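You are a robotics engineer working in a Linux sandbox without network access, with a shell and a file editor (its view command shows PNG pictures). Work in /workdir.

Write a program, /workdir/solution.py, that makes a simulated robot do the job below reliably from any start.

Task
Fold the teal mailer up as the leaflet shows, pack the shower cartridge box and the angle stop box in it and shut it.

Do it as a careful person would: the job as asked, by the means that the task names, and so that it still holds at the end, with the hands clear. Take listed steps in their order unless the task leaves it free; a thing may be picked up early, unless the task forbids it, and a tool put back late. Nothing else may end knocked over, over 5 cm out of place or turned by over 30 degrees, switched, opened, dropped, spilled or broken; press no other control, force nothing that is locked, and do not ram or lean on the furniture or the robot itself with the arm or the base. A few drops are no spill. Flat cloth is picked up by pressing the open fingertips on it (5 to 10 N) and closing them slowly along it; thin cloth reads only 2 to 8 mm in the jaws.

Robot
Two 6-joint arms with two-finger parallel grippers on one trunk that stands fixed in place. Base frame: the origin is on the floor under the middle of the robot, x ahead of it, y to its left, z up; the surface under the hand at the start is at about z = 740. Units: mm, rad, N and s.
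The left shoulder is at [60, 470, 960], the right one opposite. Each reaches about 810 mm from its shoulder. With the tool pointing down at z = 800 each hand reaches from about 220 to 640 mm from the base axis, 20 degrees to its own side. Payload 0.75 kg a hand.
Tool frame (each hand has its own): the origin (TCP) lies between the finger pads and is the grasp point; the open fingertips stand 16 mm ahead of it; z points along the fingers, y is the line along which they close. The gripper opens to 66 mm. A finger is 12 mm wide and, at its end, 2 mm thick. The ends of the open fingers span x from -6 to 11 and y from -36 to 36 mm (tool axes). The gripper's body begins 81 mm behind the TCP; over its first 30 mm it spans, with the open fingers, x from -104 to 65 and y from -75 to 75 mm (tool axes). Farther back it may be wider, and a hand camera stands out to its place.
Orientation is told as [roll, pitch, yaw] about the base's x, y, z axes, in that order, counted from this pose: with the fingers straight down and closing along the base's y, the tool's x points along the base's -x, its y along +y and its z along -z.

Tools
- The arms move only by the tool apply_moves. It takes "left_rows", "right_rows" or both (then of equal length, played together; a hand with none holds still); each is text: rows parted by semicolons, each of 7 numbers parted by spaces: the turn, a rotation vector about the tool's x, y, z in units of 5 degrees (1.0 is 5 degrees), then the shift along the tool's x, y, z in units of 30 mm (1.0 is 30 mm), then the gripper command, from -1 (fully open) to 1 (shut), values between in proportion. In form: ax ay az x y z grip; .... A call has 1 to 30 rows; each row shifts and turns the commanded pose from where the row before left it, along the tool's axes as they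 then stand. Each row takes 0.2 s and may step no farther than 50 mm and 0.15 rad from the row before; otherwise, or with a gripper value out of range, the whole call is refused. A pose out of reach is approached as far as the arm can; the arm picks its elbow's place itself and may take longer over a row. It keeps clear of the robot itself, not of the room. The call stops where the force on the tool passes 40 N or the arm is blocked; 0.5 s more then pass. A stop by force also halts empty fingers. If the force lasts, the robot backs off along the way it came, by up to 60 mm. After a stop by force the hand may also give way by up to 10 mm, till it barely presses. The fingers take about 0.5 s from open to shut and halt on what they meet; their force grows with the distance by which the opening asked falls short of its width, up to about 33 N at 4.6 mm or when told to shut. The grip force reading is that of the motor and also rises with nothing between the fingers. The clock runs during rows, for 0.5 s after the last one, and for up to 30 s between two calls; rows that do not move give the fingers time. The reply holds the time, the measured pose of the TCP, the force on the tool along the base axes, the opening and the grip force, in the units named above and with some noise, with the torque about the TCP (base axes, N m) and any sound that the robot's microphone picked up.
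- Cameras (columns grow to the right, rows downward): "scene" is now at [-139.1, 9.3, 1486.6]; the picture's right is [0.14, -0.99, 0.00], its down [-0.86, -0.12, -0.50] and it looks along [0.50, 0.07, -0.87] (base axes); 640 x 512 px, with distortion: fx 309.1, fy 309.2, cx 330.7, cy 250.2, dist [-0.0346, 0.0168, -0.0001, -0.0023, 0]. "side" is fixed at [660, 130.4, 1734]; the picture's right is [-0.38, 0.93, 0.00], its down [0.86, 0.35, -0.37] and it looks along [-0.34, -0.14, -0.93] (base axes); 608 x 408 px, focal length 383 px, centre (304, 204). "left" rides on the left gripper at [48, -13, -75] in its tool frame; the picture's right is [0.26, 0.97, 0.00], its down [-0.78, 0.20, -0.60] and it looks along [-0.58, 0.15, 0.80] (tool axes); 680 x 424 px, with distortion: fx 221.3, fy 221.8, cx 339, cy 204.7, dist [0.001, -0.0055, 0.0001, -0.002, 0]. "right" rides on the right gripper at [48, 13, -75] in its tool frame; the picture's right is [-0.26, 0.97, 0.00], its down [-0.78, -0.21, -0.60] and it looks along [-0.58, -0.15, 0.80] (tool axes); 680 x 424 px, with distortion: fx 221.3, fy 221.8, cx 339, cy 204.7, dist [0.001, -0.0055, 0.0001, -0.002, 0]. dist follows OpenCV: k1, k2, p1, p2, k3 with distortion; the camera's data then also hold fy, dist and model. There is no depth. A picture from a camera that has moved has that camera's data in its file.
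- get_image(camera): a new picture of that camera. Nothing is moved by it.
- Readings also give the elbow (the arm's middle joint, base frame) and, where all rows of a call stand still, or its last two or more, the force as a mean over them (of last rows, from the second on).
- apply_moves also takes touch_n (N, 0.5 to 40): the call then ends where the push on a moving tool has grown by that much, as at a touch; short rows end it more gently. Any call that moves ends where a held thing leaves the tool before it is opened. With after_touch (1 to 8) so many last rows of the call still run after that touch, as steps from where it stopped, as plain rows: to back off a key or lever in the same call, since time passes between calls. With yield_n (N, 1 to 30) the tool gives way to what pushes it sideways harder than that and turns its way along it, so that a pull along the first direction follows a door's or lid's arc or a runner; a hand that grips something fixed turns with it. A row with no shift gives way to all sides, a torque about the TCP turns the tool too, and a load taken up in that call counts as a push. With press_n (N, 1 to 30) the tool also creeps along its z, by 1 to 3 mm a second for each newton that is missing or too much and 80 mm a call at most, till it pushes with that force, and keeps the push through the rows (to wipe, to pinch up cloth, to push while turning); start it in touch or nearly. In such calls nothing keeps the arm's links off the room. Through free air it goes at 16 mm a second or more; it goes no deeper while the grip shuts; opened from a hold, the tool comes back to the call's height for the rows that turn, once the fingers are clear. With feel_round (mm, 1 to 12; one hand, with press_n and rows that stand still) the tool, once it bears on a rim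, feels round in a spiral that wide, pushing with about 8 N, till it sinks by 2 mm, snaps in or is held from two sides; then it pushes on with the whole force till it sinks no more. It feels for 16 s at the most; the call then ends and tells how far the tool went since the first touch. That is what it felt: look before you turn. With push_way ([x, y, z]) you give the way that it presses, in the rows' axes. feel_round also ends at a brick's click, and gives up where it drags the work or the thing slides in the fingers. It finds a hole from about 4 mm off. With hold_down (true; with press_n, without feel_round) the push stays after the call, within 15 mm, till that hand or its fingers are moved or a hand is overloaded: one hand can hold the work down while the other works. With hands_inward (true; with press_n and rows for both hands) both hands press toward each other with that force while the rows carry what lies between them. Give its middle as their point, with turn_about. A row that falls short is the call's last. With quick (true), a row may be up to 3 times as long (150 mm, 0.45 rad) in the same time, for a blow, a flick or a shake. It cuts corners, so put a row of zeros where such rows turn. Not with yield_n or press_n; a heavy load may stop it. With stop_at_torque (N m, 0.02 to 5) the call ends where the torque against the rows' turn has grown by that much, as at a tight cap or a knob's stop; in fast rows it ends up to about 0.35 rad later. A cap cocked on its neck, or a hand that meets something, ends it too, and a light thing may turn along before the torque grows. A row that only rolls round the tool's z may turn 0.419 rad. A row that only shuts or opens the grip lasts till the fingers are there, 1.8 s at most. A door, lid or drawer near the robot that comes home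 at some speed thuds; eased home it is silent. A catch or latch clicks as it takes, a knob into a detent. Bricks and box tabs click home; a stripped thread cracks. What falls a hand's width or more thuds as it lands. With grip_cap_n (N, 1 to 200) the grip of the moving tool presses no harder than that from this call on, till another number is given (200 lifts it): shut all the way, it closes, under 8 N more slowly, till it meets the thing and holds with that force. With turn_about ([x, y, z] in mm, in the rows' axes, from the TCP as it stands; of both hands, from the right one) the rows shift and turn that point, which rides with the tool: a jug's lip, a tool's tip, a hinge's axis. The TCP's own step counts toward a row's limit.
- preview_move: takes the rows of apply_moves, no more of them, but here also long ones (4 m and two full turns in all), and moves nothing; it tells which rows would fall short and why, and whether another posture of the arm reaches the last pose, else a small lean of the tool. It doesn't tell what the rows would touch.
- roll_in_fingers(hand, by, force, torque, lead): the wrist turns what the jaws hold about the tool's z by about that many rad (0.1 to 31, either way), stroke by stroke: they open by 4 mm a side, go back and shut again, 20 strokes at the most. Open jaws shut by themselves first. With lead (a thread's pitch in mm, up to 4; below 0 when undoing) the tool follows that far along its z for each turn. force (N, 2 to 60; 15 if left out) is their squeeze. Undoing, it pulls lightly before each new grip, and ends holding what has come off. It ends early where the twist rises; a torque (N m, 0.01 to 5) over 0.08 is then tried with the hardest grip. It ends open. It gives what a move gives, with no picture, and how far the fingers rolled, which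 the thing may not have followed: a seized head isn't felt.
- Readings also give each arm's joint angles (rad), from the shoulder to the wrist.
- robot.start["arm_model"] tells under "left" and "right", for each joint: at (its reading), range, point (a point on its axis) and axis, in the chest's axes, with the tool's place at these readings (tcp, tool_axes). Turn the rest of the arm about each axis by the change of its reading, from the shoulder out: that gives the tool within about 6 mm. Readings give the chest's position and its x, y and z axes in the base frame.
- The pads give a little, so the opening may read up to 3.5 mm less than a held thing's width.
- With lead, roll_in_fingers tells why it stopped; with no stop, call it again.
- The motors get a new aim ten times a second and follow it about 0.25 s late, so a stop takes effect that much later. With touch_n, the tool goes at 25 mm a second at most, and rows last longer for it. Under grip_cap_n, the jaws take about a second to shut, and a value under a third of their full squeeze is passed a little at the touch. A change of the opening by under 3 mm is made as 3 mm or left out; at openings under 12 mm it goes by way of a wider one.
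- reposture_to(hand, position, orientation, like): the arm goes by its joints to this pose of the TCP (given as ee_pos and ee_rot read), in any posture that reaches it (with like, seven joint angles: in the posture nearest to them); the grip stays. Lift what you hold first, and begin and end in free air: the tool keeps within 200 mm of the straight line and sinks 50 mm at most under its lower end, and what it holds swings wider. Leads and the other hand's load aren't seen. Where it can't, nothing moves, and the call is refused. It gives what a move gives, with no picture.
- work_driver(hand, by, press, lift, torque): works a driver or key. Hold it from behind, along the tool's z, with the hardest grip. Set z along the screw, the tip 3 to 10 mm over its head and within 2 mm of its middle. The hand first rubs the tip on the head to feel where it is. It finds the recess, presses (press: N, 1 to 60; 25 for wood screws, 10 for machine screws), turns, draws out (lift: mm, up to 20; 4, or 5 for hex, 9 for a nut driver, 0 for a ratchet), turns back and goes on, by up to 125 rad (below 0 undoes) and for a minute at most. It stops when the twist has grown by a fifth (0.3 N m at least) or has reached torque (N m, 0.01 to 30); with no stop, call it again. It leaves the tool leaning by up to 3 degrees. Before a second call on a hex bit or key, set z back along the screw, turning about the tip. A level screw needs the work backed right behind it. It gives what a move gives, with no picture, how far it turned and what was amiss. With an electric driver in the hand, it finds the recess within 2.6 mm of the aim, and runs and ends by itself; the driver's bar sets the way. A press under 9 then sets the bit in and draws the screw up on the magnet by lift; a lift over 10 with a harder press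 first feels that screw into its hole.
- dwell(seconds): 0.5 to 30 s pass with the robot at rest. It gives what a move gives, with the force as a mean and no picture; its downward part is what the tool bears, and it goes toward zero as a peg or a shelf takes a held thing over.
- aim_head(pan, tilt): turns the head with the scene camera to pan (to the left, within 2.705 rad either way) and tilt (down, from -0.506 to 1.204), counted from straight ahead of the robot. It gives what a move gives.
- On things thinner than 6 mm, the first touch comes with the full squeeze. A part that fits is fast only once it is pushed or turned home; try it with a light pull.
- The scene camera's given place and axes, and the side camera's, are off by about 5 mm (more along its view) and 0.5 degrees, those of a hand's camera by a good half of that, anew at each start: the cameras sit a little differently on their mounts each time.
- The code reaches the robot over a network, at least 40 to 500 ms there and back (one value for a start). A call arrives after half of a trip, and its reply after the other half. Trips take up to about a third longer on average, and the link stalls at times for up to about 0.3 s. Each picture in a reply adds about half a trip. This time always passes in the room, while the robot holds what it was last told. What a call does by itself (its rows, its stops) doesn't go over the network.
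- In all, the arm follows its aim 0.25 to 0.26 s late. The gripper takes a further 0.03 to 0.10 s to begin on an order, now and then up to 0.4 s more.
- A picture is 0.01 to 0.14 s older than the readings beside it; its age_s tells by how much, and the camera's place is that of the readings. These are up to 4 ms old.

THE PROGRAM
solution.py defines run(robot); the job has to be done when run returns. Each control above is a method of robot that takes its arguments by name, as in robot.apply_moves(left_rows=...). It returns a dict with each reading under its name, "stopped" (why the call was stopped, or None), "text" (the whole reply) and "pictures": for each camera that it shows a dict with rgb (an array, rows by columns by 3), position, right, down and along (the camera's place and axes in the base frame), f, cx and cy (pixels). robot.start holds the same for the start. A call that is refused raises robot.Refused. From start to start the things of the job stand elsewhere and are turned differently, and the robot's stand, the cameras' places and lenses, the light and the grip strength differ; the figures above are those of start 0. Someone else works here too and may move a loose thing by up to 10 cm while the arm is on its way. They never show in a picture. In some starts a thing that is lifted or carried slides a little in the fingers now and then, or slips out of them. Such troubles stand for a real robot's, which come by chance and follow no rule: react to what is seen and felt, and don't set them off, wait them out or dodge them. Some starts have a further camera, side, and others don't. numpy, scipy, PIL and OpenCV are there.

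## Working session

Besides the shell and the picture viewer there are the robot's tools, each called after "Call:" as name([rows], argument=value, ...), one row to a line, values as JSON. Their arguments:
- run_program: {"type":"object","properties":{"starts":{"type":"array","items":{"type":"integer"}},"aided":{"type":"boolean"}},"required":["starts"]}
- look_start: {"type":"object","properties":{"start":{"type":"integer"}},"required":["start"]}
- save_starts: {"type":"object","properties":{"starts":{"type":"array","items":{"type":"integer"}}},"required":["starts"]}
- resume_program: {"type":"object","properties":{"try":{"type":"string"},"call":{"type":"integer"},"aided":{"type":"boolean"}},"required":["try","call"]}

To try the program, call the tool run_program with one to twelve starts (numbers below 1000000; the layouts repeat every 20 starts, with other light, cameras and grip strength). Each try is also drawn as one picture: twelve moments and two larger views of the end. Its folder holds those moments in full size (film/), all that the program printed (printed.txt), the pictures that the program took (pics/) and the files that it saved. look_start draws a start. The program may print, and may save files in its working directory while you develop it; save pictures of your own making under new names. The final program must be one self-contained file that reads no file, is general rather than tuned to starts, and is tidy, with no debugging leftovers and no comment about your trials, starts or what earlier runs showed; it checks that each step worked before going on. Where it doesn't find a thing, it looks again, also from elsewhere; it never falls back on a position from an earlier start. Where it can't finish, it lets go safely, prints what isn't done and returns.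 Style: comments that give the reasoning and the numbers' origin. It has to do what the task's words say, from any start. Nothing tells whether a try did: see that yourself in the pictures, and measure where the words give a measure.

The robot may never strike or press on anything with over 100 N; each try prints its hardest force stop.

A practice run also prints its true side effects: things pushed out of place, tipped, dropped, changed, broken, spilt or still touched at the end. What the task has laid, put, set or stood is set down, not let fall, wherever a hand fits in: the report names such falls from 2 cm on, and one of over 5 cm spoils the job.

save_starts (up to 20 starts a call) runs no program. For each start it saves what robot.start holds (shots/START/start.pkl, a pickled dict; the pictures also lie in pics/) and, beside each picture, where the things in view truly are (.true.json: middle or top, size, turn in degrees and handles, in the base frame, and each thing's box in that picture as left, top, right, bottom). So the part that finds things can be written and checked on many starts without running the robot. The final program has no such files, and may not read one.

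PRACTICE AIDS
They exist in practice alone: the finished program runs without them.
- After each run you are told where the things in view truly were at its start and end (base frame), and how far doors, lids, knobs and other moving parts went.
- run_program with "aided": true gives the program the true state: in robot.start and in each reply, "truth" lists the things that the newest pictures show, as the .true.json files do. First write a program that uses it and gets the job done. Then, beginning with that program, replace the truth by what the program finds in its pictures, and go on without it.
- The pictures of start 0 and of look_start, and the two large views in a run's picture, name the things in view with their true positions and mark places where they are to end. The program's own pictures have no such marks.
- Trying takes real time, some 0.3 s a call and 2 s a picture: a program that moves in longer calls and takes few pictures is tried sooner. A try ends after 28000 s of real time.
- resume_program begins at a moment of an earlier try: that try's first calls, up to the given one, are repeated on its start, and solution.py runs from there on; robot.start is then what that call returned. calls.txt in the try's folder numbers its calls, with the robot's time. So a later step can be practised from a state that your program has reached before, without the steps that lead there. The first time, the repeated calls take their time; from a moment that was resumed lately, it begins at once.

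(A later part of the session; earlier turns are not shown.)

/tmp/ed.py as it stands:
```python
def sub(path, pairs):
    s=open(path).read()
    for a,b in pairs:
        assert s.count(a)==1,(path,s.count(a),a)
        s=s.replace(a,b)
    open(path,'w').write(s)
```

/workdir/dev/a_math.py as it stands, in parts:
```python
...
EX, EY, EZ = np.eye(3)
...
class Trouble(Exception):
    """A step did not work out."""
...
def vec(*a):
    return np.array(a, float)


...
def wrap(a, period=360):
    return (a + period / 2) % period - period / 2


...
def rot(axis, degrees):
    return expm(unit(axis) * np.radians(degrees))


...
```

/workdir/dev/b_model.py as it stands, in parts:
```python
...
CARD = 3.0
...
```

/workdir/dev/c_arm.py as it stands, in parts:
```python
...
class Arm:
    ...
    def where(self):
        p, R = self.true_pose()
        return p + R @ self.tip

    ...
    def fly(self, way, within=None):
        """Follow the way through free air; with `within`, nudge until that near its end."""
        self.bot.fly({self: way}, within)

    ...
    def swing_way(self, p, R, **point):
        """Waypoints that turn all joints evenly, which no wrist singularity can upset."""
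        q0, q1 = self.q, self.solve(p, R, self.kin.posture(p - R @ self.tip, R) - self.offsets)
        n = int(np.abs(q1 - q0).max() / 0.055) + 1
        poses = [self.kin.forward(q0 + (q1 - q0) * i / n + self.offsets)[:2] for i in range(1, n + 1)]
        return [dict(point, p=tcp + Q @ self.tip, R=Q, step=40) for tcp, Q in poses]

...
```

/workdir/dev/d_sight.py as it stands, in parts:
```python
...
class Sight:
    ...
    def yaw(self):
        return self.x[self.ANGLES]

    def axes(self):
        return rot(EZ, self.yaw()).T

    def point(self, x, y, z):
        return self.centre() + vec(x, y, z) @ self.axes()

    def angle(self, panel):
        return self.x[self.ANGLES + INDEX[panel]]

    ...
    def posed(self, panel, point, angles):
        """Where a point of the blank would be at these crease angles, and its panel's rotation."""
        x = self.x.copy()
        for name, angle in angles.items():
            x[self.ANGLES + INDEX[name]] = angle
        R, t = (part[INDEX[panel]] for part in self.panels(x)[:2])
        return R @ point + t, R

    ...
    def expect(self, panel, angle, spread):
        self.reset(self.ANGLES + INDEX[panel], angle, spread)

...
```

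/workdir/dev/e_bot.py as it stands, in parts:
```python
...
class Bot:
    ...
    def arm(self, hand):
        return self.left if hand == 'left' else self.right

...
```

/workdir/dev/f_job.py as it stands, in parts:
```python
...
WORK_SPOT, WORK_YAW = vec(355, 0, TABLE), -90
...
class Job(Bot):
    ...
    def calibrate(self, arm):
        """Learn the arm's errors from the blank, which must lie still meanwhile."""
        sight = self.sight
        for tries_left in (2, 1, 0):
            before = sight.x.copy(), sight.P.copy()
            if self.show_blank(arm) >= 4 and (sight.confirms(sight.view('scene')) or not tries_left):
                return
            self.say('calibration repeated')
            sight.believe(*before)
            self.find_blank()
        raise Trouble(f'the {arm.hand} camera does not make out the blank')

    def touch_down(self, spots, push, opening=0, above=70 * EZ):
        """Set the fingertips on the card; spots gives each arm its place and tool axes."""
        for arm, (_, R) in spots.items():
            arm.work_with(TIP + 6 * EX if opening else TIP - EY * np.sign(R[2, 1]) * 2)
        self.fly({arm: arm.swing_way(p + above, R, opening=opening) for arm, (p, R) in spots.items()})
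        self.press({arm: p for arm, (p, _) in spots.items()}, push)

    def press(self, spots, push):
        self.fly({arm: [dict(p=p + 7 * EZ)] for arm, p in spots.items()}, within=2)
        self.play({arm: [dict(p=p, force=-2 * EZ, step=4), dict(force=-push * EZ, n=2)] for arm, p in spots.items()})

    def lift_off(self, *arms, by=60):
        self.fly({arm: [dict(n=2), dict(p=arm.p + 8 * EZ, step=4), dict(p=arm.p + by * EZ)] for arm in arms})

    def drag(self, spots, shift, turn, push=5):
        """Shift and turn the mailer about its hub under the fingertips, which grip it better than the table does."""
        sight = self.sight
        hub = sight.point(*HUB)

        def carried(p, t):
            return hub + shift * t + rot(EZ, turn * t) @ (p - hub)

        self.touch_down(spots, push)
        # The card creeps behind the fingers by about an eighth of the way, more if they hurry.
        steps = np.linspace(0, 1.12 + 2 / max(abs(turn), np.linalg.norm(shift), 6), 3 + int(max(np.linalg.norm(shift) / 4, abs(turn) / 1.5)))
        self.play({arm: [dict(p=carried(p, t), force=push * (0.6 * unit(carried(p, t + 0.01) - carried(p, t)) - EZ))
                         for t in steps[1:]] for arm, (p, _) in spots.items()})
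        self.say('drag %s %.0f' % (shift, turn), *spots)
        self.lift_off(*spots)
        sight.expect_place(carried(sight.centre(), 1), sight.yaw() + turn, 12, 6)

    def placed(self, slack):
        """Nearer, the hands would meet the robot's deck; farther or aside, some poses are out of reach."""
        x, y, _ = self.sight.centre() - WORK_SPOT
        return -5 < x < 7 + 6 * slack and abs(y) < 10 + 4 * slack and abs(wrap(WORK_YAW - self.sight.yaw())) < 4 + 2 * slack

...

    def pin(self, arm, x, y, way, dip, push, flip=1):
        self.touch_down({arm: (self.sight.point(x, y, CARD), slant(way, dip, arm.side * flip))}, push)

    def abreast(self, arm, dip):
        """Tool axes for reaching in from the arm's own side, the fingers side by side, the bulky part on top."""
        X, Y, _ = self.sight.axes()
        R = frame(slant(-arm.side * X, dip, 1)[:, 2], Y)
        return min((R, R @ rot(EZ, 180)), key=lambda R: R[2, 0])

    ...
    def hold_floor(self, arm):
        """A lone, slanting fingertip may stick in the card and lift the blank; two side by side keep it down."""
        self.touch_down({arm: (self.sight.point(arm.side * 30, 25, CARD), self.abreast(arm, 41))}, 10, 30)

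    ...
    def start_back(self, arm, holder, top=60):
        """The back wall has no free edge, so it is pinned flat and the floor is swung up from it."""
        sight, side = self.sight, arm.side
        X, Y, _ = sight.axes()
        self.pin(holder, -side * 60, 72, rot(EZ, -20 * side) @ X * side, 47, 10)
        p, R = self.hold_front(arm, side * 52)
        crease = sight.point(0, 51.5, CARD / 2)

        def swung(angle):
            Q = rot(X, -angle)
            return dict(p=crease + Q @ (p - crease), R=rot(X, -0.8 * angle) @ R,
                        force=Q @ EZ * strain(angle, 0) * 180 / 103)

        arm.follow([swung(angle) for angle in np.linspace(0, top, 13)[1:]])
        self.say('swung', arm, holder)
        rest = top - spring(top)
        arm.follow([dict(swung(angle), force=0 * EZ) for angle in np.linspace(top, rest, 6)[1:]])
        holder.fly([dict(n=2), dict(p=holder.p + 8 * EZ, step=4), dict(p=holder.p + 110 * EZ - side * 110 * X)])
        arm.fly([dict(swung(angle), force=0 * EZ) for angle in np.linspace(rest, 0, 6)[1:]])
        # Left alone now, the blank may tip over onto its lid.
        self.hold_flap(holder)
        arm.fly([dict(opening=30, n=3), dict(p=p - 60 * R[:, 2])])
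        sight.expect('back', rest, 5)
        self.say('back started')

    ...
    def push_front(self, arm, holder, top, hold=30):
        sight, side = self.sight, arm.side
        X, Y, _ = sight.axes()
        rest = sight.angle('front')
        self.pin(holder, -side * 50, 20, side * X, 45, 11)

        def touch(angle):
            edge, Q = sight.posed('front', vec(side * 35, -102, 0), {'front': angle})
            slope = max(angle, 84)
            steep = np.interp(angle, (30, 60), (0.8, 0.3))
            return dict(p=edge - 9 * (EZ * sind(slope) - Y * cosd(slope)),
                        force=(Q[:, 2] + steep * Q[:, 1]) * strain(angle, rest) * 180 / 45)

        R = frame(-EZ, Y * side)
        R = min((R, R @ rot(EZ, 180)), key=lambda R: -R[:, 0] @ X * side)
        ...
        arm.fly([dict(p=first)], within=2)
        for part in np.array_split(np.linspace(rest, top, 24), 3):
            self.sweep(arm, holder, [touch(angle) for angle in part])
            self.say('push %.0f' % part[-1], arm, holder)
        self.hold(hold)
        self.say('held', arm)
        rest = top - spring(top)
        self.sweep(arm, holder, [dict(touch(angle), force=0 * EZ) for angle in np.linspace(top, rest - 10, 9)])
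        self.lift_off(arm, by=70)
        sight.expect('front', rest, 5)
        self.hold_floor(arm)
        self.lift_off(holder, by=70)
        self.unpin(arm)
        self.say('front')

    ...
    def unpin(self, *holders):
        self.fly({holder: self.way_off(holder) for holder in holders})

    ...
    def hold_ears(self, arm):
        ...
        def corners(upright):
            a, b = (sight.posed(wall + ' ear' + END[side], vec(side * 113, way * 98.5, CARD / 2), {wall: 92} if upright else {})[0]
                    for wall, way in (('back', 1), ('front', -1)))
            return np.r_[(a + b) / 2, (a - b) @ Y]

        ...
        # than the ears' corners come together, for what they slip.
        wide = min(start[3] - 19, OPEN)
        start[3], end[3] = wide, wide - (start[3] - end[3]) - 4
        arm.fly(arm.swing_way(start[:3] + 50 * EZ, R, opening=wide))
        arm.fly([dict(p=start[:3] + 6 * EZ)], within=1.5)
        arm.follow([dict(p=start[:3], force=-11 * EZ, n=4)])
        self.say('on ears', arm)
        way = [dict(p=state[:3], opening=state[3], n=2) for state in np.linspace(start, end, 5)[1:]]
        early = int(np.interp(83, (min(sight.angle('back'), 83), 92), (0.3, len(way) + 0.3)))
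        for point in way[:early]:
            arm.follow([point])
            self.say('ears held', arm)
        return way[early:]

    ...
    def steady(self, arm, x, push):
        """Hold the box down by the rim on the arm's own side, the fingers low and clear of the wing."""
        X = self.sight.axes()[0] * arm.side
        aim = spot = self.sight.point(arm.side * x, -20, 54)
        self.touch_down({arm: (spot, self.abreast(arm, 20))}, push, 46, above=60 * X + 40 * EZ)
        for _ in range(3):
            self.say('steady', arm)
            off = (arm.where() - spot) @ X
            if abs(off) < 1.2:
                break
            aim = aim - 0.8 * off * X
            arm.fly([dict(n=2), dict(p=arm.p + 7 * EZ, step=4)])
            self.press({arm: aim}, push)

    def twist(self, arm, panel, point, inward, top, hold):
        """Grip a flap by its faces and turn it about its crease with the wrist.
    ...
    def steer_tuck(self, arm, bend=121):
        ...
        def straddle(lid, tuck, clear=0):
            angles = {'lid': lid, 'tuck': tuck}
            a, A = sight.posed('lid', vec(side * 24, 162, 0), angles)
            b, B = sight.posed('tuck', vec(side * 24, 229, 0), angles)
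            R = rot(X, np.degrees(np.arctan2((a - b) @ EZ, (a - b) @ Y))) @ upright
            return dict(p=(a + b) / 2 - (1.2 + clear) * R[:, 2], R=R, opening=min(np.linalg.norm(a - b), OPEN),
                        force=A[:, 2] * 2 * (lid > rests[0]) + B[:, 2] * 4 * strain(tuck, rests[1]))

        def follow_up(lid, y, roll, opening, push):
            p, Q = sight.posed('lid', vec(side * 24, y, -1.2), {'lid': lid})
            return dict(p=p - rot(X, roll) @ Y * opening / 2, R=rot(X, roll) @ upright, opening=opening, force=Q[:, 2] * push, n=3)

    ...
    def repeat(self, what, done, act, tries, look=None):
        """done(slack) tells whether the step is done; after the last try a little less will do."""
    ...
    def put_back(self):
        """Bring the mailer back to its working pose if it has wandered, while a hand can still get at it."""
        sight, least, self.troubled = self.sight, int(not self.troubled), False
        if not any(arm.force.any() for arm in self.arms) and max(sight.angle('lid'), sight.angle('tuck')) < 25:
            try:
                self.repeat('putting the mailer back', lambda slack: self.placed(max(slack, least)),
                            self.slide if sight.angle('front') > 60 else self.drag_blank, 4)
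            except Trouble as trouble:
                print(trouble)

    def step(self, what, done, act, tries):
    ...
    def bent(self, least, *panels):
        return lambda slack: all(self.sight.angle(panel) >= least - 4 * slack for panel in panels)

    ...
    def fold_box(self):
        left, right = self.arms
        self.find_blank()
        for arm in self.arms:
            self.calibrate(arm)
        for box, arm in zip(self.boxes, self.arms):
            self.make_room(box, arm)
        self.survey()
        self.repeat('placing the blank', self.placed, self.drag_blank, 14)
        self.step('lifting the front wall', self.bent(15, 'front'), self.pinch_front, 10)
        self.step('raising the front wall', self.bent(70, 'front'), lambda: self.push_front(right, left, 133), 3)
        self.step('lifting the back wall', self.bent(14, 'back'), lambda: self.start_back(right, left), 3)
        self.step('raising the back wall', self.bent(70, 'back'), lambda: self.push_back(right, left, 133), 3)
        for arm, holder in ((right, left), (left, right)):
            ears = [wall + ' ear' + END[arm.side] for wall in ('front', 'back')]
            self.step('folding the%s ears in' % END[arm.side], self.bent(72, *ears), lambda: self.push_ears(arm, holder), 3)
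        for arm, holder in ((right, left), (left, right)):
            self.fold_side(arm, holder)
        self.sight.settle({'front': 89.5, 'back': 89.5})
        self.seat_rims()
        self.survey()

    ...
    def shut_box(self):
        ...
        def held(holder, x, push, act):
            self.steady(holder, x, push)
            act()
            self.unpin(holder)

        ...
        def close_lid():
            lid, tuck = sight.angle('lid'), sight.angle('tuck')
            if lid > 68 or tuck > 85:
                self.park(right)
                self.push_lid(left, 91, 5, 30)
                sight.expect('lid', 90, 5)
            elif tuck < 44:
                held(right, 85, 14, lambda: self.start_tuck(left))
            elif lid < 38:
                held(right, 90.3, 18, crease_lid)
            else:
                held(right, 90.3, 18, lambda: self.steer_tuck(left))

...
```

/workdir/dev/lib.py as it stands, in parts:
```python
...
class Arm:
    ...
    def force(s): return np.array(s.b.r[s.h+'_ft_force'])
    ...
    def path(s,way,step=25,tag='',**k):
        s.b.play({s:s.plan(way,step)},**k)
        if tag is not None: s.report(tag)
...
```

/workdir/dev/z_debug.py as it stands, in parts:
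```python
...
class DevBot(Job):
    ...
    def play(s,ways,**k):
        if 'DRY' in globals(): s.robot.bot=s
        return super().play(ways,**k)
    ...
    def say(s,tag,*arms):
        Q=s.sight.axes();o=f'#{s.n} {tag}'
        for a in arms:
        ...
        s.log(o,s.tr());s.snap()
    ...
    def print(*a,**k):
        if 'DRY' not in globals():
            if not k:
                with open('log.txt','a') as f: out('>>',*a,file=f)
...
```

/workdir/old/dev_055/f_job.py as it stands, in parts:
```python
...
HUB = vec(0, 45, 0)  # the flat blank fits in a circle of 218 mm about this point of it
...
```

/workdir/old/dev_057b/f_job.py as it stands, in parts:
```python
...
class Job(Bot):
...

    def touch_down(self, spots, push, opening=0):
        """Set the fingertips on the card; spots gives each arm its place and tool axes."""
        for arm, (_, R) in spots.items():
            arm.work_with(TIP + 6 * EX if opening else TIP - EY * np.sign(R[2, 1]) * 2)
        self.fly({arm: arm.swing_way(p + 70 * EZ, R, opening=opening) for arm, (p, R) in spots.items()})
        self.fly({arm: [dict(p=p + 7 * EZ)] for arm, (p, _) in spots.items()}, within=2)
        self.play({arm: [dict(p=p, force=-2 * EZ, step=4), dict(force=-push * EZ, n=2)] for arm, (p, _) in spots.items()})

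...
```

```bash
cd /workdir && cp -r dev old/dev_058 && cat > /tmp/e1.py <<'EOF'
import sys; sys.path.insert(0,'/tmp')
from ed import sub
sub('/workdir/dev/f_job.py', [
("""        self.pin(holder, -side * 50, 20, side * X, 45, 11)

        def touch(angle):""",
"""        # Two fingertips, far apart, keep the blank from turning under the push.
        self.touch_down({holder: (sight.point(-side * 48, 46, CARD), self.abreast(holder, 42))}, 18, 56)

        def touch(angle):"""),
("""        self.lift_off(arm, by=70)
        sight.expect('front', rest, 5)
        self.hold_floor(arm)
        self.lift_off(holder, by=70)
        self.unpin(arm)
""","""        self.lift_off(arm, by=70)
        self.unpin(holder)
        sight.expect('front', rest, 5)
"""),
("{wall: 92} if upright","{wall: 88.5} if upright"),
("(min(sight.angle('back'), 83), 92)","(min(sight.angle('back'), 83), 88.5)"),
("self.bent(15, 'front')","self.bent(19, 'front')"),
("""        X = self.sight.axes()[0] * arm.side
        aim = spot = self.sight.point(arm.side * x, -20, 54)
        self.touch_down({arm: (spot, self.abreast(arm, 20))}, push, 46, above=60 * X + 40 * EZ)
        for _ in range(3):
            self.say('steady', arm)
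            off = (arm.where() - spot) @ X
            if abs(off) < 1.2:
                break
            aim = aim - 0.8 * off * X
            arm.fly([dict(n=2), dict(p=arm.p + 7 * EZ, step=4)])
            self.press({arm: aim}, push)
""","""        X = self.sight.axes()[0] * arm.side
        spot = self.sight.point(arm.side * x, -20, 54)
        aim = spot + X * (push - 14) * 0.3  # a harder push sends the fingertips that much farther in
        for _ in range(4):
            self.touch_down({arm: (aim, self.abreast(arm, 20))}, push, 46, above=60 * X + 40 * EZ)
            self.say('steady', arm)
            off = arm.where() - spot
            if abs(off @ X) < 1.9 and off[2] > -8:
                return
            aim = aim - 0.7 * np.clip(off @ X, -3, 3) * X
            arm.fly([dict(n=2), dict(p=arm.p + 7 * EZ, step=4), dict(p=spot + 60 * X + 20 * EZ)])
        raise Trouble('the fingers do not find the rim')
"""),
("""            a, A = sight.posed('lid', vec(side * 24, 162, 0), angles)
            b, B = sight.posed('tuck', vec(side * 24, 229, 0), angles)""",
"""            a, A = sight.posed('lid', vec(x, 162, 0), angles)
            b, B = sight.posed('tuck', vec(x, 229, 0), angles)"""),
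("p, Q = sight.posed('lid', vec(side * 24, y, -1.2), {'lid': lid})","p, Q = sight.posed('lid', vec(x, y, -1.2), {'lid': lid})"),
("""        sight, side = self.sight, arm.side
        X, Y, _ = sight.axes()
        upright, rests =""","""        sight = self.sight
        X, Y, _ = sight.axes()
        x = -arm.side * 26  # beside the thumb notch, and near the other hand, lest the push turn the box
        upright, rests ="""),
("""    def drag(self, spots, shift, turn, push=5):""","""    def drag(self, spots, shift, turn, push=5, opening=0):"""),
("""        self.touch_down(spots, push)
        # The card creeps""","""        self.touch_down(spots, push, opening)
        # The card creeps"""),
("""    def pin(self, arm, x, y, way, dip, push, flip=1):""",
"""    def drag_box(self):
        \"\"\"Once the side walls are done, both hands move the box by its rims, ahead of the wings.\"\"\"
        sight = self.sight
        self.drag({arm: (sight.point(arm.side * 88, -32, 54), self.abreast(arm, 38)) for arm in self.arms},
                  WORK_SPOT + rot(EZ, WORK_YAW) @ HUB - sight.point(*HUB), wrap(WORK_YAW - sight.yaw()), 9, 14)

    def pin(self, arm, x, y, way, dip, push, flip=1):"""),
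("""        \"\"\"Bring the mailer back to its working pose if it has wandered, while a hand can still get at it.\"\"\"
        sight, least, self.troubled = self.sight, int(not self.troubled), False
        if not any(arm.force.any() for arm in self.arms) and max(sight.angle('lid'), sight.angle('tuck')) < 25:
            try:
                self.repeat('putting the mailer back', lambda slack: self.placed(max(slack, least)),
                            self.slide if sight.angle('front') > 60 else self.drag_blank, 4)
            except Trouble as trouble:
                print(trouble)
""","""        \"\"\"Bring the mailer back to its working pose if it has wandered.\"\"\"
        sight, least, self.troubled = self.sight, int(not self.troubled), False
        move = self.drag_box if 'front' in sight.fast else self.slide if sight.angle('front') > 60 else self.drag_blank
        try:
            self.repeat('putting the mailer back', lambda slack: self.placed(max(slack, least)), move, 4)
        except Trouble as trouble:
            print(trouble)
"""),
("held(right, 90.3, 18, crease_lid)","held(right, 90.4, 18, crease_lid)"),
("held(right, 90.3, 18, lambda","held(right, 90.4, 18, lambda"),
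])
EOF
python3 /tmp/e1.py && cat dev/d_sight.py
```

```text
# ------------------------------------------------------------------ seeing
BLUR = 1.1  # px: the cameras' own softness and the smoothing against their grain
WORKTOP = block((180, 680), (-520, 520), (TABLE, TABLE + 35))


def look_up(image, uv):
    return cv2.remap(image, uv[..., 0].astype(np.float32), uv[..., 1].astype(np.float32), cv2.INTER_LINEAR)


def across(uv, normal, steps):
    return uv[:, None] + normal[:, None] * steps[:, None]


def camera_pose(picture):
    axes = np.array([picture['right'], picture['down'], picture['along']], float).T
    return np.array(picture['position'], float), Rotation.from_matrix(axes).as_matrix()


class View:
    """A picture freed of lens distortion, with its camera's pose."""

    def __init__(self, camera, picture):
        self.camera = camera
        self.given = self.p, self.R = camera_pose(picture)
        self.f, self.c = vec(picture['f'], picture.get('fy', picture['f'])), vec(picture['cx'], picture['cy'])
        K = np.array([[self.f[0], 0, self.c[0]], [0, self.f[1], self.c[1]], [0, 0, 1]])
        dist = np.array(picture.get('dist', np.zeros(5)), float)
        self.rgb = cv2.undistort(np.ascontiguousarray(picture['rgb'], np.uint8), K, dist)
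        self.shape = self.rgb.shape[:2]
        inside = cv2.undistort(np.full(self.shape, 255, np.uint8), K, dist)
        self.usable = (cv2.erode(inside, np.ones((3, 3), np.uint8), borderValue=0) > 250).astype(np.float32)
        self.soft = cv2.GaussianBlur(self.rgb.astype(np.float32), (0, 0), 0.7)
        red, green = self.soft[..., 0], self.soft[..., 1]
        # Green less red, over their sum, is about +0.3 on the card, -0.2 on wood and 0 on the
        # robot. The plain difference places a blurred edge truly; black pixels tell nothing.
        self.teal = green - red
        self.evidence = np.clip((self.teal - 0.08 * (green + red)) / 6, -1, 1) * self.usable

    def local(self, P):
        return (P - self.p) @ self.R

    def pixel(self, P):
        Q = self.local(P)
        return Q[..., :2] / np.maximum(Q[..., 2:], 5) * self.f + self.c

    def rays(self, uv):
        return np.c_[(np.reshape(uv, (-1, 2)) - self.c) / self.f, np.ones(np.size(uv) // 2)] @ self.R.T

    def at_height(self, uv, z):
        rays = self.rays(uv)
        return self.p + rays * (z - self.p[2]) / rays[:, 2:]

    def cover(self, bodies):
        """Mask of the pixels that these convex bodies cover."""
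        mask, near = np.zeros(self.shape, np.uint8), 8
        for corners in bodies:
            Q = self.local(corners)
            behind, ahead = Q[Q[:, 2] < near, None], Q[None, Q[:, 2] >= near]
            if ahead.size:
                cut = behind + (ahead - behind) * (near - behind[..., 2:]) / (ahead - behind)[..., 2:]
                Q = np.r_[ahead[0], cut.reshape(-1, 3)]
                outline = cv2.convexHull(((Q[:, :2] / Q[:, 2:] * self.f + self.c) * 16).astype(np.int32))
                cv2.fillConvexPoly(mask, outline, 1, cv2.LINE_8, 4)
        return mask

    def ignore(self, bodies, margin):
        self.usable[cv2.dilate(self.cover(bodies), np.ones((2 * margin + 1,) * 2, np.uint8)) > 0] = 0
        self.evidence *= self.usable

    def cast(self, uv, R, t):
        """How deep these pixels see into the posed mailer, and whether they see teal."""
        rays = np.float32(self.rays(uv).T)
        depth, teal = np.full(rays.shape[1], np.inf, np.float32), np.zeros(rays.shape[1], np.float32)
        for (planes, faces), Q, p in zip(PLANES, R, t):
            normals = planes[:, :3] @ Q.T
            slope = np.float32(normals) @ rays + np.float32(1e-9)
            reach = np.float32(planes[:, 3] + normals @ (p - self.p))[:, None] / slope
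            entry = np.where(slope < 0, reach, 0)
            near = entry.max(0)
            hit = (near < np.where(slope > 0, reach, depth).min(0)) & (near > 0)
            depth[hit], teal[hit] = near[hit], faces[entry[:, hit].argmax(0)]
        return depth.reshape(uv.shape[:-1]), teal.reshape(uv.shape[:-1])

    def edges(self, R, t):
        """Samples where the posed mailer shows an end of the teal.

        Gives their panels, places, pixels, normals, lengths (px) and the pattern of teal across them.
        """
        panel, P, along = SAMPLES
        P, along = np.einsum('nij,nj->ni', R[panel], P) + t[panel], np.einsum('nij,nj->ni', R[panel], along)
        uv, distance = self.pixel(P), self.local(P)[:, 2]
        d = self.pixel(P + along / 2) - self.pixel(P - along / 2)
        length = np.linalg.norm(d, axis=1) + 1e-9
        normal = d[:, ::-1] * vec(1, -1) / length[:, None]
        depth, teal = self.cast(across(uv, normal, vec(-0.05, 0.05)), R, t)
        keep = np.flatnonzero((teal[:, 0] != teal[:, 1]) & (depth.min(1) > distance - 1.5) & (distance > 20)
                              & (look_up(self.usable, across(uv, normal, vec(-4, 0, 4))).min(1) > 0.99))
        fine = np.arange(-6, 6, 0.5) + 0.25
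        blur = np.exp(-0.5 * ((fine[:, None] - np.arange(-4, 5)) / BLUR) ** 2)
        pattern = self.cast(across(uv[keep], normal[keep], fine), R, t)[1] @ (blur / blur.sum(0))
        clear = np.ptp(pattern, axis=1) > 0.55  # slits and far cut edges are too thin to show
        return *(part[keep[clear]] for part in (panel, P, uv, normal, length)), pattern[clear]

    def edge_offsets(self, uv, normal, pattern, reach):
        """How far along each normal the pattern shows in the picture (nan if not within reach)."""
        if not len(uv):
            return np.zeros(0)
        pattern = pattern - pattern.mean(1, keepdims=True)
        strength = np.linalg.norm(pattern, axis=1, keepdims=True)
        line = across(uv, normal, np.arange(-reach - 5, reach + 6.0))
        seen, usable, evidence = (sliding_window_view(look_up(image, line), 9, 1) for image in (self.teal, self.usable, self.evidence))
        likeness = np.einsum('nsk,nk->ns', seen, pattern) / strength / (3 * seen.std(2) + 1e-3)
        a, b, c = likeness[:, :-2], likeness[:, 1:-1], likeness[:, 2:]
        # A peak counts if it has the pattern's shape and runs from teal to something else.
        valid = (usable.min(2) > 0.99) & (evidence.max(2) > 0.7) & (seen.min(2) < 0.35 * seen.max(2))
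        peak = (b > a) & (b >= c) & (b > 0.8) & valid[:, 1:-1]
        offset = np.where(peak, np.arange(-reach, reach + 1) + (c - a) / np.maximum(4 * b - 2 * a - 2 * c, 1e-6), 1e9)
        offset = offset[np.arange(len(uv)), np.abs(offset).argmin(1)]
        return np.where(offset < 1e8, offset, np.nan)

    def agreement(self, bodies):
        """Teal pixels less other pixels within these bodies' silhouette."""
        mask = self.cover(bodies)
        return cv2.mean(self.evidence, mask)[0] * cv2.countNonZero(mask)


class Sight:
    """A Kalman filter over all that the pictures tell.

    Its state (mm, degrees): per arm six encoder offsets and the hand camera's error on its
    mount; the head camera's error; the mailer's x, y, yaw and its sixteen crease angles.
    """
    FIRST = {'left': 0, 'right': 12, 'scene': 24}
    XY, ANGLES = 30, 32

    def __init__(self, bot):
        self.bot = bot
        # The maker's figures: tips 2 to 6 degrees off, mostly at the wrist; the head camera
        # 5 mm and 0.5 degrees off, a hand camera a good half of that.
        arm = [1, 0.6, 0.6, 3, 2, 2] + [3] * 3 + [0.3] * 3
        self.x = np.zeros(self.ANGLES + len(PANELS))
        self.P = np.diag(np.r_[arm, arm, [6] * 3, [0.5] * 3, [0.01] * (2 + len(PANELS))] ** 2)
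        self.x[self.XY] = 400
        self.mounts, self.fast, self.seen = {}, set(), self.x.copy()
        for arm in bot.arms:
            (p, R), (cp, cR) = arm.read_pose(), camera_pose(bot.reading['pictures'][arm.hand])
            self.mounts[arm.hand] = R.T @ (cp - p), R.T @ cR

    # --- the mailer as now believed
    def centre(self):
        return vec(*self.x[self.XY:self.ANGLES], TABLE)

    def yaw(self):
        return self.x[self.ANGLES]

    def axes(self):
        return rot(EZ, self.yaw()).T

    def point(self, x, y, z):
        return self.centre() + vec(x, y, z) @ self.axes()

    def angle(self, panel):
        return self.x[self.ANGLES + INDEX[panel]]

    def panels(self, x=None):
        x = self.x if x is None else x
        return place_panels(x[self.XY], x[self.XY + 1], x[self.ANGLES:])

    def bodies(self, x=None):
        return [corners @ R.T + t for corners, R, t in zip(CORNERS, *self.panels(x)[:2])]

    def posed(self, panel, point, angles):
        """Where a point of the blank would be at these crease angles, and its panel's rotation."""
        x = self.x.copy()
        for name, angle in angles.items():
            x[self.ANGLES + INDEX[name]] = angle
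        R, t = (part[INDEX[panel]] for part in self.panels(x)[:2])
        return R @ point + t, R

    def reset(self, i, value, spread):
        self.P[i, :] = self.P[:, i] = 0
        self.x[i], self.P[i, i] = value, spread ** 2

    def expect(self, panel, angle, spread):
        self.reset(self.ANGLES + INDEX[panel], angle, spread)

    def expect_place(self, p, yaw, mm, degrees):
        self.reset(self.XY, p[0], mm)
        self.reset(self.XY + 1, p[1], mm)
        self.expect('floor', yaw, degrees)

    def settle(self, angles):
        """These creases are held by the fold from now on."""
        for panel, angle in angles.items():
            self.expect(panel, angle, 0.5)
        self.fast |= set(angles)

    def loosen(self):
        """Any step may shift the mailer a little; folded creases sag, flat ones take a slight set."""
        creases = [0 if name in self.fast else 4 if self.angle(name) > 15 else 1 for name in list(PANELS)[1:]]
        i = np.arange(self.XY, len(self.x))
        self.P[i, i] += vec(6, 6, 2.5, *creases) ** 2

    # --- pictures
    def view(self, camera):
        view = View(camera, self.bot.picture(camera))
        if camera != 'scene':
            shift, turn = self.mounts[camera]
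            tool = view.R @ turn.T
            view.joints = self.bot.arm(camera).read_joints((view.p - tool @ shift, tool))
        self.aim(view, self.x)
        view.ignore([DECK], 3)
        for arm in self.bot.arms:
            view.ignore(*((arm.fingers(), 8) if arm.hand == camera else (arm.fingers() + arm.links(), 3)))
        return view

    def aim(self, view, x):
        """Pose the view's camera for state x; returns how its shift and turn (rad) follow x."""
        i, B = self.FIRST[view.camera], np.zeros((6, len(x)))
        if view.camera == 'scene':
            tool, (p, R) = np.eye(3), view.given
        else:
            tcp, tool, axes, points = self.bot.arm(view.camera).kin.forward(view.joints + np.radians(x[i:i + 6]))
            shift, turn = self.mounts[view.camera]
            p, R = tcp + tool @ shift, tool @ turn
            B[:, i:i + 6] = np.radians(np.r_[np.cross(axes, p - points).T, axes.T])
            i += 6
        view.p, view.R = p + tool @ x[i:i + 3], expm(tool @ np.radians(x[i + 3:i + 6])) @ R
        B[:3, i:i + 3], B[3:, i + 3:i + 6] = tool, np.radians(tool)
        return B

    def match(self, view, x, reach):
        """Offsets (px) from the model's edges to the picture's, how they follow x, and their weights."""
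        B = self.aim(view, x)
        R, t, axes, points = self.panels(x)
        panel, P, uv, normal, length, pattern = view.edges(R, t)
        C, n = view.local(P), normal * view.f
        pull = np.c_[n, -(n * C[:, :2]).sum(1) / C[:, 2]] / C[:, 2:] @ view.R.T
        J = -np.c_[pull, np.cross(P - view.p, pull)] @ B
        J[:, self.XY:self.ANGLES] = pull[:, :2]
        J[:, self.ANGLES:] = np.radians(np.einsum('nj,nkj->nk', pull, np.cross(axes, P[:, None] - points))) * CARRIED[panel]
        # Neighbouring samples err alike, so 20 px of edge count as one.
        return view.edge_offsets(uv, normal, pattern, reach), J, np.minimum(length, 6) / 20, uv, panel

    def fit(self, views, x):
        """Robust Gauss-Newton from x, with a shrinking search; returns state, information, hits and their share."""
        prior = np.linalg.inv(self.P)
        for reach in (30, 20, 12, 8, 5, 4, 3, 3):
            offset, J, worth = (np.concatenate(part) for part in list(zip(*(self.match(view, x, reach) for view in views)))[:3])
            share, found = worth[np.abs(offset) < 1.5].sum() / max(worth.sum(), 1e-6), np.isfinite(offset)
            offset, J, worth = offset[found], J[found], worth[found]
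            step, scale = np.zeros(len(x)), max(reach / 4, 1)
            for _ in range(4):
                weight = worth / (1 + ((offset - J @ step) / scale) ** 2) ** 2 / scale ** 2
                information = J.T @ (J * weight[:, None]) + prior
                step = np.linalg.solve(information, J.T @ (weight * offset) + prior @ (self.x - x))
            x = x + step
        return x, information, int((np.abs(offset) < 1.5).sum()), share

    def believe(self, x, P):
        self.x, self.P, self.seen = x.copy(), (P + P.T) / 2, x.copy()
        for arm in self.bot.arms:
            i = self.FIRST[arm.hand]
            arm.offsets = np.radians(x[i:i + 6])

    def accept(self, views, x, information, hits, share, least):
        """Take a fit in, if it explains enough of the edges."""
        self.bot.debug_fit(views, x, hits, share)  # DEV
        good = share >= least and hits >= 40 * len(views)
        if good:
            self.believe(x, np.linalg.inv(information))
        for view in views:
            self.aim(view, self.x)
        return good

    def confirms(self, view):
        """Whether the picture shows the mailer just where it is believed to be."""
        offset, _, worth = self.match(view, self.x, 3)[:3]
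        return worth[np.abs(offset) < 1.5].sum() > 0.75 * worth.sum()

    def calibrate(self, camera):
        """Fit one picture of a camera whose pose is still in doubt, from several guesses at it."""
        views, spread, random = [self.view(camera)], np.linalg.cholesky(self.P), np.random.default_rng(0)
        fits = []
        for i in range(12):
            fits.append(self.fit(views, self.x + spread @ random.normal(size=len(self.x)) * (i > 0)))
            if fits[-1][3] > 0.9:
                break
        return self.accept(views, *max(fits, key=lambda f: f[2] * f[3] - (f[0] - self.x) @ np.linalg.solve(self.P, f[0] - self.x)), 0.7)

    def search(self, view, yaws):
        """Slide the mailer's silhouette over the head camera's picture, at each of these yaws."""
        best, evidence = (-np.inf,), np.pad(view.evidence * view.cover([WORKTOP, WORKTOP + 170 * EZ]), 100)
        for yaw in yaws:
            x = self.x.copy()
            x[self.ANGLES] = yaw
            mask = view.cover(self.bodies(x))
            left, top, width, height = cv2.boundingRect(mask)
            shape = np.pad(mask[top:top + height, left:left + width], 5)
            # Teal inside counts for it, teal in a band around it against it.
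            template = np.float32(2.0 * shape - cv2.dilate(shape, np.ones((11, 11), np.uint8)))
            _, score, _, place = cv2.minMaxLoc(cv2.matchTemplate(evidence, template, cv2.TM_CCORR))
            best = max(best, (score, yaw, *(vec(*place) - 95 - (left, top))))
        hub = self.point(*HUB)
        shift = view.at_height(view.pixel(hub) + best[2:], TABLE)[0] - hub
        self.expect_place(self.centre() + shift, best[1], 15, 5)

    def scan(self, views, x):
        """Swing each loose crease through its range; keep what fits the silhouettes clearly better."""
        for view in views:
            self.aim(view, x)

        def score(i, angle):
            bodies = self.bodies(np.r_[x[:i], angle, x[i + 1:]])
            return sum(view.agreement(bodies) for view in views) - 1.5 * abs(angle - x[i])

        changed = False
        for name in list(PANELS)[1:]:
            i = self.ANGLES + INDEX[name]
            if name not in self.fast:
                best, angle = max((score(i, angle), angle) for angle in range(0, 110, 6))
                if best > score(i, x[i]) + 60:
                    x[i], changed = angle, True
                    self.expect(name, angle, 10)
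        return changed

    def fits(self, views):
        """A fit from the present belief, and further ones as long as the silhouettes call for other angles."""
        found = [self.fit(views, self.x)]
        while len(views) > 1 and len(found) < 4:
            x = found[-1][0].copy()
            if not self.scan(views, x):
                break
            found.append(self.fit(views, x))
        return found

    def find(self, views, least, anywhere=False):
        """Bring the mailer's state up to date from these views, the head camera's first.

        The last step may have worked or not, and it may have pushed the mailer away: the best fit decides.
        """
        expected, fits = (self.x, self.P), []
        stepped = [name for name in list(PANELS)[1:] if name not in self.fast
                   and abs((self.x - self.seen)[self.ANGLES + INDEX[name]]) > 5]
        for searching in (anywhere, True):
            for undone in ([], stepped)[:1 + bool(stepped)]:
                self.x, self.P = expected[0].copy(), expected[1].copy()
                for name in undone:
                    self.expect(name, self.seen[self.ANGLES + INDEX[name]], 10)
                yaws = self.yaw() + (np.arange(0, 360, 4) if anywhere else np.arange(-88, 89, 4))
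                for _ in range(2 * searching):
                    self.search(views[0], yaws)
                fits += self.fits(views)
                best = max(fits, key=lambda fit: fit[2] * fit[3])
                if best[3] > 0.9:
                    break
            if best[3] > max(least, 0.72):
                break
        self.x, self.P = expected
        return self.accept(views, *best, least)


class Box:
    """A thing to pack: a cuboid that its colour tells from the wood."""
    WAYS = np.array([heading(a)[:2] for a in range(0, 360, 12)]).T

    def __init__(self, name, size, tint):
        """tint: weights for red, green and blue whose sum is above zero on this box alone."""
        self.name, self.size, self.tint = name, vec(*size), vec(*tint)
        self.p = self.R = None

    def corners(self, p, R):
        return p + block(*[(-0.5, 0.5)] * 3) * self.size @ R.T

    def patches(self, view, zone):
        """Pixels of the largest patches of its colour that show within a convex zone."""
        mask = cv2.medianBlur(np.uint8(view.soft @ self.tint * view.usable > 12) & view.cover([zone]), 3)
        # The label may cut a patch in two, 12 mm apart.
        gap = int(12 * view.f[0] / max(view.p[2] - zone[:, 2].mean(), 120)) + 1
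        labels = cv2.connectedComponents(cv2.dilate(mask, np.ones((gap, gap), np.uint8)))[1] * mask
        areas = np.bincount(labels.ravel())[1:]
        return [np.argwhere(labels == i + 1)[:, ::-1] for i in np.argsort(-areas)[:3] if areas[i] > 20]

    def fit(self, view, patch, pose, guess):
        """Match how far the patch and the cuboid reach in thirty directions; gives the misfit, place and axes."""
        seen = (patch @ self.WAYS).max(0) + 0.5
        scale = 1.5 + view.f[0] / view.local(pose(guess)[0])[2]  # px: the blur, and 1 mm for the rounded corners

        def misfit(x):
            return (seen - (view.pixel(self.corners(*pose(x))) @ self.WAYS).max(0)) / scale

        # Parts may be hidden, so in the end it counts for little where the patch falls short.
        rough = least_squares(misfit, guess, max_nfev=20)
        fine = least_squares(lambda x: np.maximum(misfit(x), np.tanh(misfit(x))), rough.x, max_nfev=20)
        return np.mean(fine.fun ** 2), *pose(fine.x)

    def find(self, view):
        """Look for it lying on the table. The head camera places it within 30 mm, a hand's within 2."""
        def pose(x):
            return vec(*x[:2], TABLE + self.size[2] / 2), rot(EZ, x[2])

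        return self.take([self.fit(view, patch, pose, vec(*view.at_height(patch.mean(0), TABLE + self.size[2])[0, :2], yaw))
                          for patch in self.patches(view, WORKTOP) for yaw in range(0, 180, 45)])

    def find_held(self, view, p, R):
        """Look for it between the jaws, where it can only have slid along the pads or swung between them."""
        def pose(x):
            return self.p + R @ vec(x[0], 0, x[1]), rot(R[:, 1], x[2]) @ self.R

        patches = self.patches(view, p + block((-70, 40), (-30, 30), (-10, 70)) @ R.T)[:1]
        return self.take([self.fit(view, patch, pose, vec(0, 0, swing)) for patch in patches for swing in (0, -20, 20)])

    def lies_within(self, views, space):
        """Whether two cameras or more see it, and none sees it stick out of this convex space."""
        middle = space.mean(0)
        inside = [view.cover([space])[patch[:, 1], patch[:, 0]].mean()
                  for view in views for patch in self.patches(view, middle + (space - middle) * vec(1.6, 1.6, 3))[:1]]
        self.inside = inside  # DEV
        return len(inside) > 1 and min(inside) > 0.95

    def take(self, fits):
        misfit, p, R = min(fits, key=lambda fit: fit[0], default=(np.inf, None, None))
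        self.misfit = misfit  # DEV
        if misfit < 0.7:
            self.p, self.R = p, R
        return misfit < 0.7
```

```bash
cd /workdir && cat > /tmp/e2.py <<'EOF'
import sys; sys.path.insert(0,'/tmp')
from ed import sub
sub('/workdir/dev/f_job.py', [
("def touch_down(self, spots, push, opening=0, above=70 * EZ):","def touch_down(self, spots, push, opening=0):"),
("""        self.fly({arm: arm.swing_way(p + above, R, opening=opening) for arm, (p, R) in spots.items()})
        self.press({arm: p for arm, (p, _) in spots.items()}, push)

    def press(self, spots, push):
        self.fly({arm: [dict(p=p + 7 * EZ)] for arm, p in spots.items()}, within=2)
        self.play({arm: [dict(p=p, force=-2 * EZ, step=4), dict(force=-push * EZ, n=2)] for arm, p in spots.items()})

    def lift_off(self, *arms, by=60):
        self.fly({arm: [dict(n=2), dict(p=arm.p + 8 * EZ, step=4), dict(p=arm.p + by * EZ)] for arm in arms})
""","""        self.fly({arm: arm.swing_way(p - 68 * R[:, 2] + 18 * EZ, R, opening=opening) for arm, (p, R) in spots.items()})
        self.fly({arm: [dict(p=p + 7 * EZ)] for arm, (p, _) in spots.items()}, within=2)
        self.play({arm: [dict(p=p, force=-2 * EZ, step=4), dict(force=-push * EZ, n=2)] for arm, (p, _) in spots.items()})

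    def lift_off(self, arm, by=60):
        arm.fly([dict(n=2), dict(p=arm.p + 8 * EZ, step=4), dict(p=arm.p + by * EZ)])
"""),
("""        self.lift_off(*spots)
""","""        self.unpin(*spots)
"""),
("push, 46, above=60 * X + 40 * EZ)","push, 46)"),
("""            arm.fly([dict(n=2), dict(p=arm.p + 7 * EZ, step=4), dict(p=spot + 60 * X + 20 * EZ)])
""","""            self.unpin(arm)
"""),
("""        try:
            self.repeat('putting the mailer back', lambda slack: self.placed(max(slack, least)), move, 4)
        except Trouble as trouble:
            print(trouble)
""","""        try:
            if not any(arm.force.any() for arm in self.arms):
                self.repeat('putting the mailer back', lambda slack: self.placed(max(slack, least)), move, 4)
        except Trouble as trouble:
            print(trouble)
"""),
])
EOF
python3 /tmp/e2.py && grep -n "lift_off\|\.press(" dev/*.py | grep -v '^dev/x' ; cat dry.py | head -150; cat dryall.sh corners.sh
```

```text
dev/f_job.py:116:    def lift_off(self, arm, by=60):
dev/f_job.py:351:        self.lift_off(arm, by=70)
dev/f_job.py:489:        self.lift_off(arm, by=90)
dev/f_job.py:779:        self.lift_off(arm)
"""dry.py START [-v]: runs solution.py on an ideal robot; reports reach and clearances"""
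import sys,os,io,contextlib,traceback,base64
sys.path.insert(0,'/workdir')
from tools import *
os.makedirs('/tmp/dry',exist_ok=True);os.chdir('/workdir')
sn=int(sys.argv[1]);st=start(sn);st['truth']=list(truth(sn).values())
G={'DRY':True};exec(compile(open('solution.py').read(),'solution.py','exec'),G);os.chdir('/tmp/dry')
if os.path.exists('state.pkl'): os.remove('state.pkl')
from scipy.spatial.transform import Rotation as Rot
R0=np.diag([-1.,1,-1])
def hull(w):
    o=[]
    for s in(-1,1):
        for z,r in((12,3),(2,5),(-12,8),(-28,11),(-46,14),(-66,16)): o.append((3,s*(w/2+r),z,r))
    for y in(-57,-28,0,28,57): o.append((0,y,-98,20))
    o+=[(-45,0,-112,22),(-80,0,-112,26),(35,0,-88,14),(48,0,-80,18),(0,0,-130,32),(0,0,-165,30),(0,0,-200,34)]
    return np.array(o,float)
def paneldist(c,R,t,poly):
    q=(c-t)@R;P=np.array(poly,np.float32)
    d=np.array([-cv2.pointPolygonTest(P,(float(a),float(b)),True) for a,b in q[:,:2]]).clip(0)
    return np.hypot(d,(np.abs(q[:,2]-1.5)-1.5).clip(0))
def find(self,views,least,anywhere=False):
    if anywhere: m=self.bot.T['teal mailer'];self.expect_place(m['centre'],m['yaw'],1,1)
    return True
def bfind(self,view):
    self.misfit=0
    if self.p is None: t=truth(sn)[self.name];self.p,self.R=np.array(t['centre']),G['rot'](G['EZ'],t['yaw'])
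    return True
G['Sight'].find=find;G['Sight'].view=lambda s,c:s.bot.picture(c);G['Sight'].calibrate=lambda s,c:True;G['Sight'].confirms=lambda s,v:True
G['Box'].find=bfind;G['Box'].find_held=lambda *a:True;G['Box'].lies_within=lambda s,v,sp:np.linalg.norm(s.p-sp.mean(0))<70
_sd=G['Job'].set_down
def sd(s,arm,spot):
    b=arm.load;_sd(s,arm,spot);b.p=spot+b.size[2]/2*G['EZ'];b.R=G['frame'](G['EZ'],arm.R[:,1])
G['Job'].set_down=sd
LOW=np.full((80,120),200.)
def stamp(p,R,w):
    F=[(G['FINGER']+G['EY']*w/2)*G['vec'](1,k,1) for k in(1,-1)]
    for b in F+G['BODY']:
        c=p+b@R.T
        if c[:,2].min()<790:
            c=(c[:,None,None]+(c[None,:,None]-c[:,None,None])*np.linspace(0,1,14)[:,None]).reshape(-1,3)
            np.minimum.at(LOW,((c[:,0]/10).astype(int).clip(0,79),(c[:,1]/10+60).astype(int).clip(0,119)),c[:,2]-740)
class Mock:
    class Refused(Exception): pass
    def __init__(s):
        s.start=st;s.r={k:v for k,v in st.items() if k not in('pictures','truth')};s.a={};s.n=0;d=None
        if 'SNAP' in G:
            d=pickle.loads(base64.b64decode(G['SNAP']));s.r=dict(d['bot']['reading']);s.start=s.r;s.n=d['n']
        for i,h in enumerate(('left','right')):
            s.a[h]=dict(p=np.array(s.r[h+'_ee_pos']),R=Rot.from_euler('xyz',s.r[h+'_ee_rot']).as_matrix()@R0,w=s.r[h+'_opening'],k=G['Kinematics'](st,h),q=np.array(s.r[h+'_joint angles'])[G['JOINTS']])
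            if d: s.a[h].update(p=d['parts'][i]['sent'][0],R=d['parts'][i]['sent'][1])
            s.a[h]['qm']=s.a[h]['q'].copy()
    def apply_moves(s,**k):
        s.n+=1
        rows={h:[list(map(float,r.split())) for r in k[h+'_rows'].split(';')] for h in s.a if h+'_rows' in k}
        n=len(next(iter(rows.values())));worst={};PR,Pt,_,_=s.bot.sight.panels()
        flying=any(f.name=='fly' for f in traceback.extract_stack()) and not s.bot.S.get('held')
        def note(k,v): worst[k]=min(worst.get(k,1e9),v)
        for i in range(n):
            C={}
            for h,a in s.a.items():
                arm=s.bot.arm(h)
                if h in rows:
                    r=np.array(rows[h][i])
                    if np.linalg.norm(r[:3])*np.radians(5)>.15 or np.linalg.norm(r[3:6])*30>50: print('REFUSED',s.n,r,file=sys.stderr)
                    a['p']=a['p']+a['R']@r[3:6]*30;a['R']=a['R']@G['expm'](np.radians(r[:3]*5));a['w']=max(33*(1-r[6]),s.bot.S.get('w',0))
                    q,e=a['k'].inverse(a['p'],a['R'],a['q'])
                    a['q']=q;q=q-arm.lag[:,0];a['qm']=np.clip(a['qm'],q-arm.lag[:,1],q+arm.lag[:,1])
                    if i==n-1 and arm.force.any(): a['qm']=arm.q.copy()
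                a['m']=a['k'].forward(a['qm'])[:2]
                p,R,_,pt=a['k'].forward(a['qm']+arm.offsets);H=hull(a['w'])
                low=min((p+R@[0,y*a['w']/2,16])[2] for y in(-1,1));p=p+[0,0,max(0,740-low)]
                c=p+H[:,:3]@R.T
                link=np.array([pt[2]+(pt[4]-pt[2])*t for t in np.linspace(0,.9,7)])
                C[h]=(np.r_[c,link],np.r_[H[:,3],[35]*7])
                if h in rows:
                    if '-m' in sys.argv and not any(f.name in('pick','put_in','put_aside') for f in traceback.extract_stack()): stamp(p,R,a['w'])
                    c,r=C[h];big=r>15
                    note(h+' table',(c[big,2]-r[big]-740).min()+6)
                    note(h+' deck',(np.hypot(np.maximum(c[:,0]-172,0),np.maximum(c[:,2]-835,0))-r).min())
                    note(h+' leaflet',(600+np.maximum(c[:,2]-740,0)*.3-c[:,0]-r).min())
                    note(h+' wrist',abs(np.degrees(a['q'][4])))
                    for nm,Q,t in zip(G['PANELS'],PR,Pt): note(h+' '+nm,(paneldist(c[big],Q,t,G['PANELS'][nm][3])-r[big]).min()+6)
                    if flying:
                        for nm,Q,t in zip(G['PANELS'],PR,Pt): note(h+' finger in flight '+nm,(paneldist(c[~big],Q,t,G['PANELS'][nm][3])-r[~big]).min()+13)
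            note('hands',(np.linalg.norm(C['left'][0][:,None]-C['right'][0],axis=2)-C['left'][1][:,None]-C['right'][1]).min())
        bad={k:int(v) for k,v in worst.items() if v<12}
        if bad: print('   ** CLOSE',s.n,[f.name+':%d'%f.lineno for f in traceback.extract_stack() if f.filename=='solution.py' and f.name not in('run','call','play','fly','follow','go')][-2:],bad,file=sys.stderr)
        s.r=dict(s.r,text='',stopped=None)
        for h,a in s.a.items():
            q=np.zeros(7);q[G['JOINTS']]=a['qm']
            s.r.update({h+'_ee_pos':a['m'][0],h+'_ee_rot':Rot.from_matrix(a['m'][1]@R0).as_euler('xyz'),h+'_opening':a['w'],h+'_joint angles':q})
        return s.r
    def dwell(s,**k): s.n+=1;return s.r
    def aim_head(s,**k): s.n+=1;return s.r
    def get_image(s,camera): s.n+=1;return dict(pictures={camera:st['pictures'].get(camera)})
out=io.StringIO()
try:
    with contextlib.redirect_stdout(out if '-v' not in sys.argv else sys.stdout): G['run'](Mock())
    print('dry ok',[l[:150] for l in out.getvalue().split('\n') if l.startswith(('TROUBLE','END')) or 'cannot' in l or 'whip' in l or 'clearly' in l])
except Exception: print(out.getvalue()[-400:]);print(traceback.format_exc()[-900:])
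if '-m' in sys.argv: np.save('/tmp/low%d.npy'%sn,LOW)
#!/bin/bash
cd /workdir; printf '%s\n' "$@" | OMP_NUM_THREADS=1 xargs -P 2 -I{} sh -c 'python3 dry.py {} -m > /tmp/dry_{}.txt 2>&1'
for r in "$@"; do echo "--- $r"; grep -E "deck|leaflet|hands|table|wrist|dry ok|Error|REFUSED|line" /tmp/dry_$r.txt | cut -c1-200; done
#!/bin/bash
cd /workdir; ./mk.sh dev/x30.py; A="$*"
for at in $A; do echo $at; done | OMP_NUM_THREADS=1 xargs -P 2 -I{} sh -c 'AT={} python3 dry.py 5 > /tmp/dry_{}.txt 2>&1'
for at in $A; do echo "--- $at"; grep -E "deck|leaflet|hands|table|wrist|dry ok|Error|REFUSED|line" /tmp/dry_$at.txt | cut -c1-260 | tail -7; done
```

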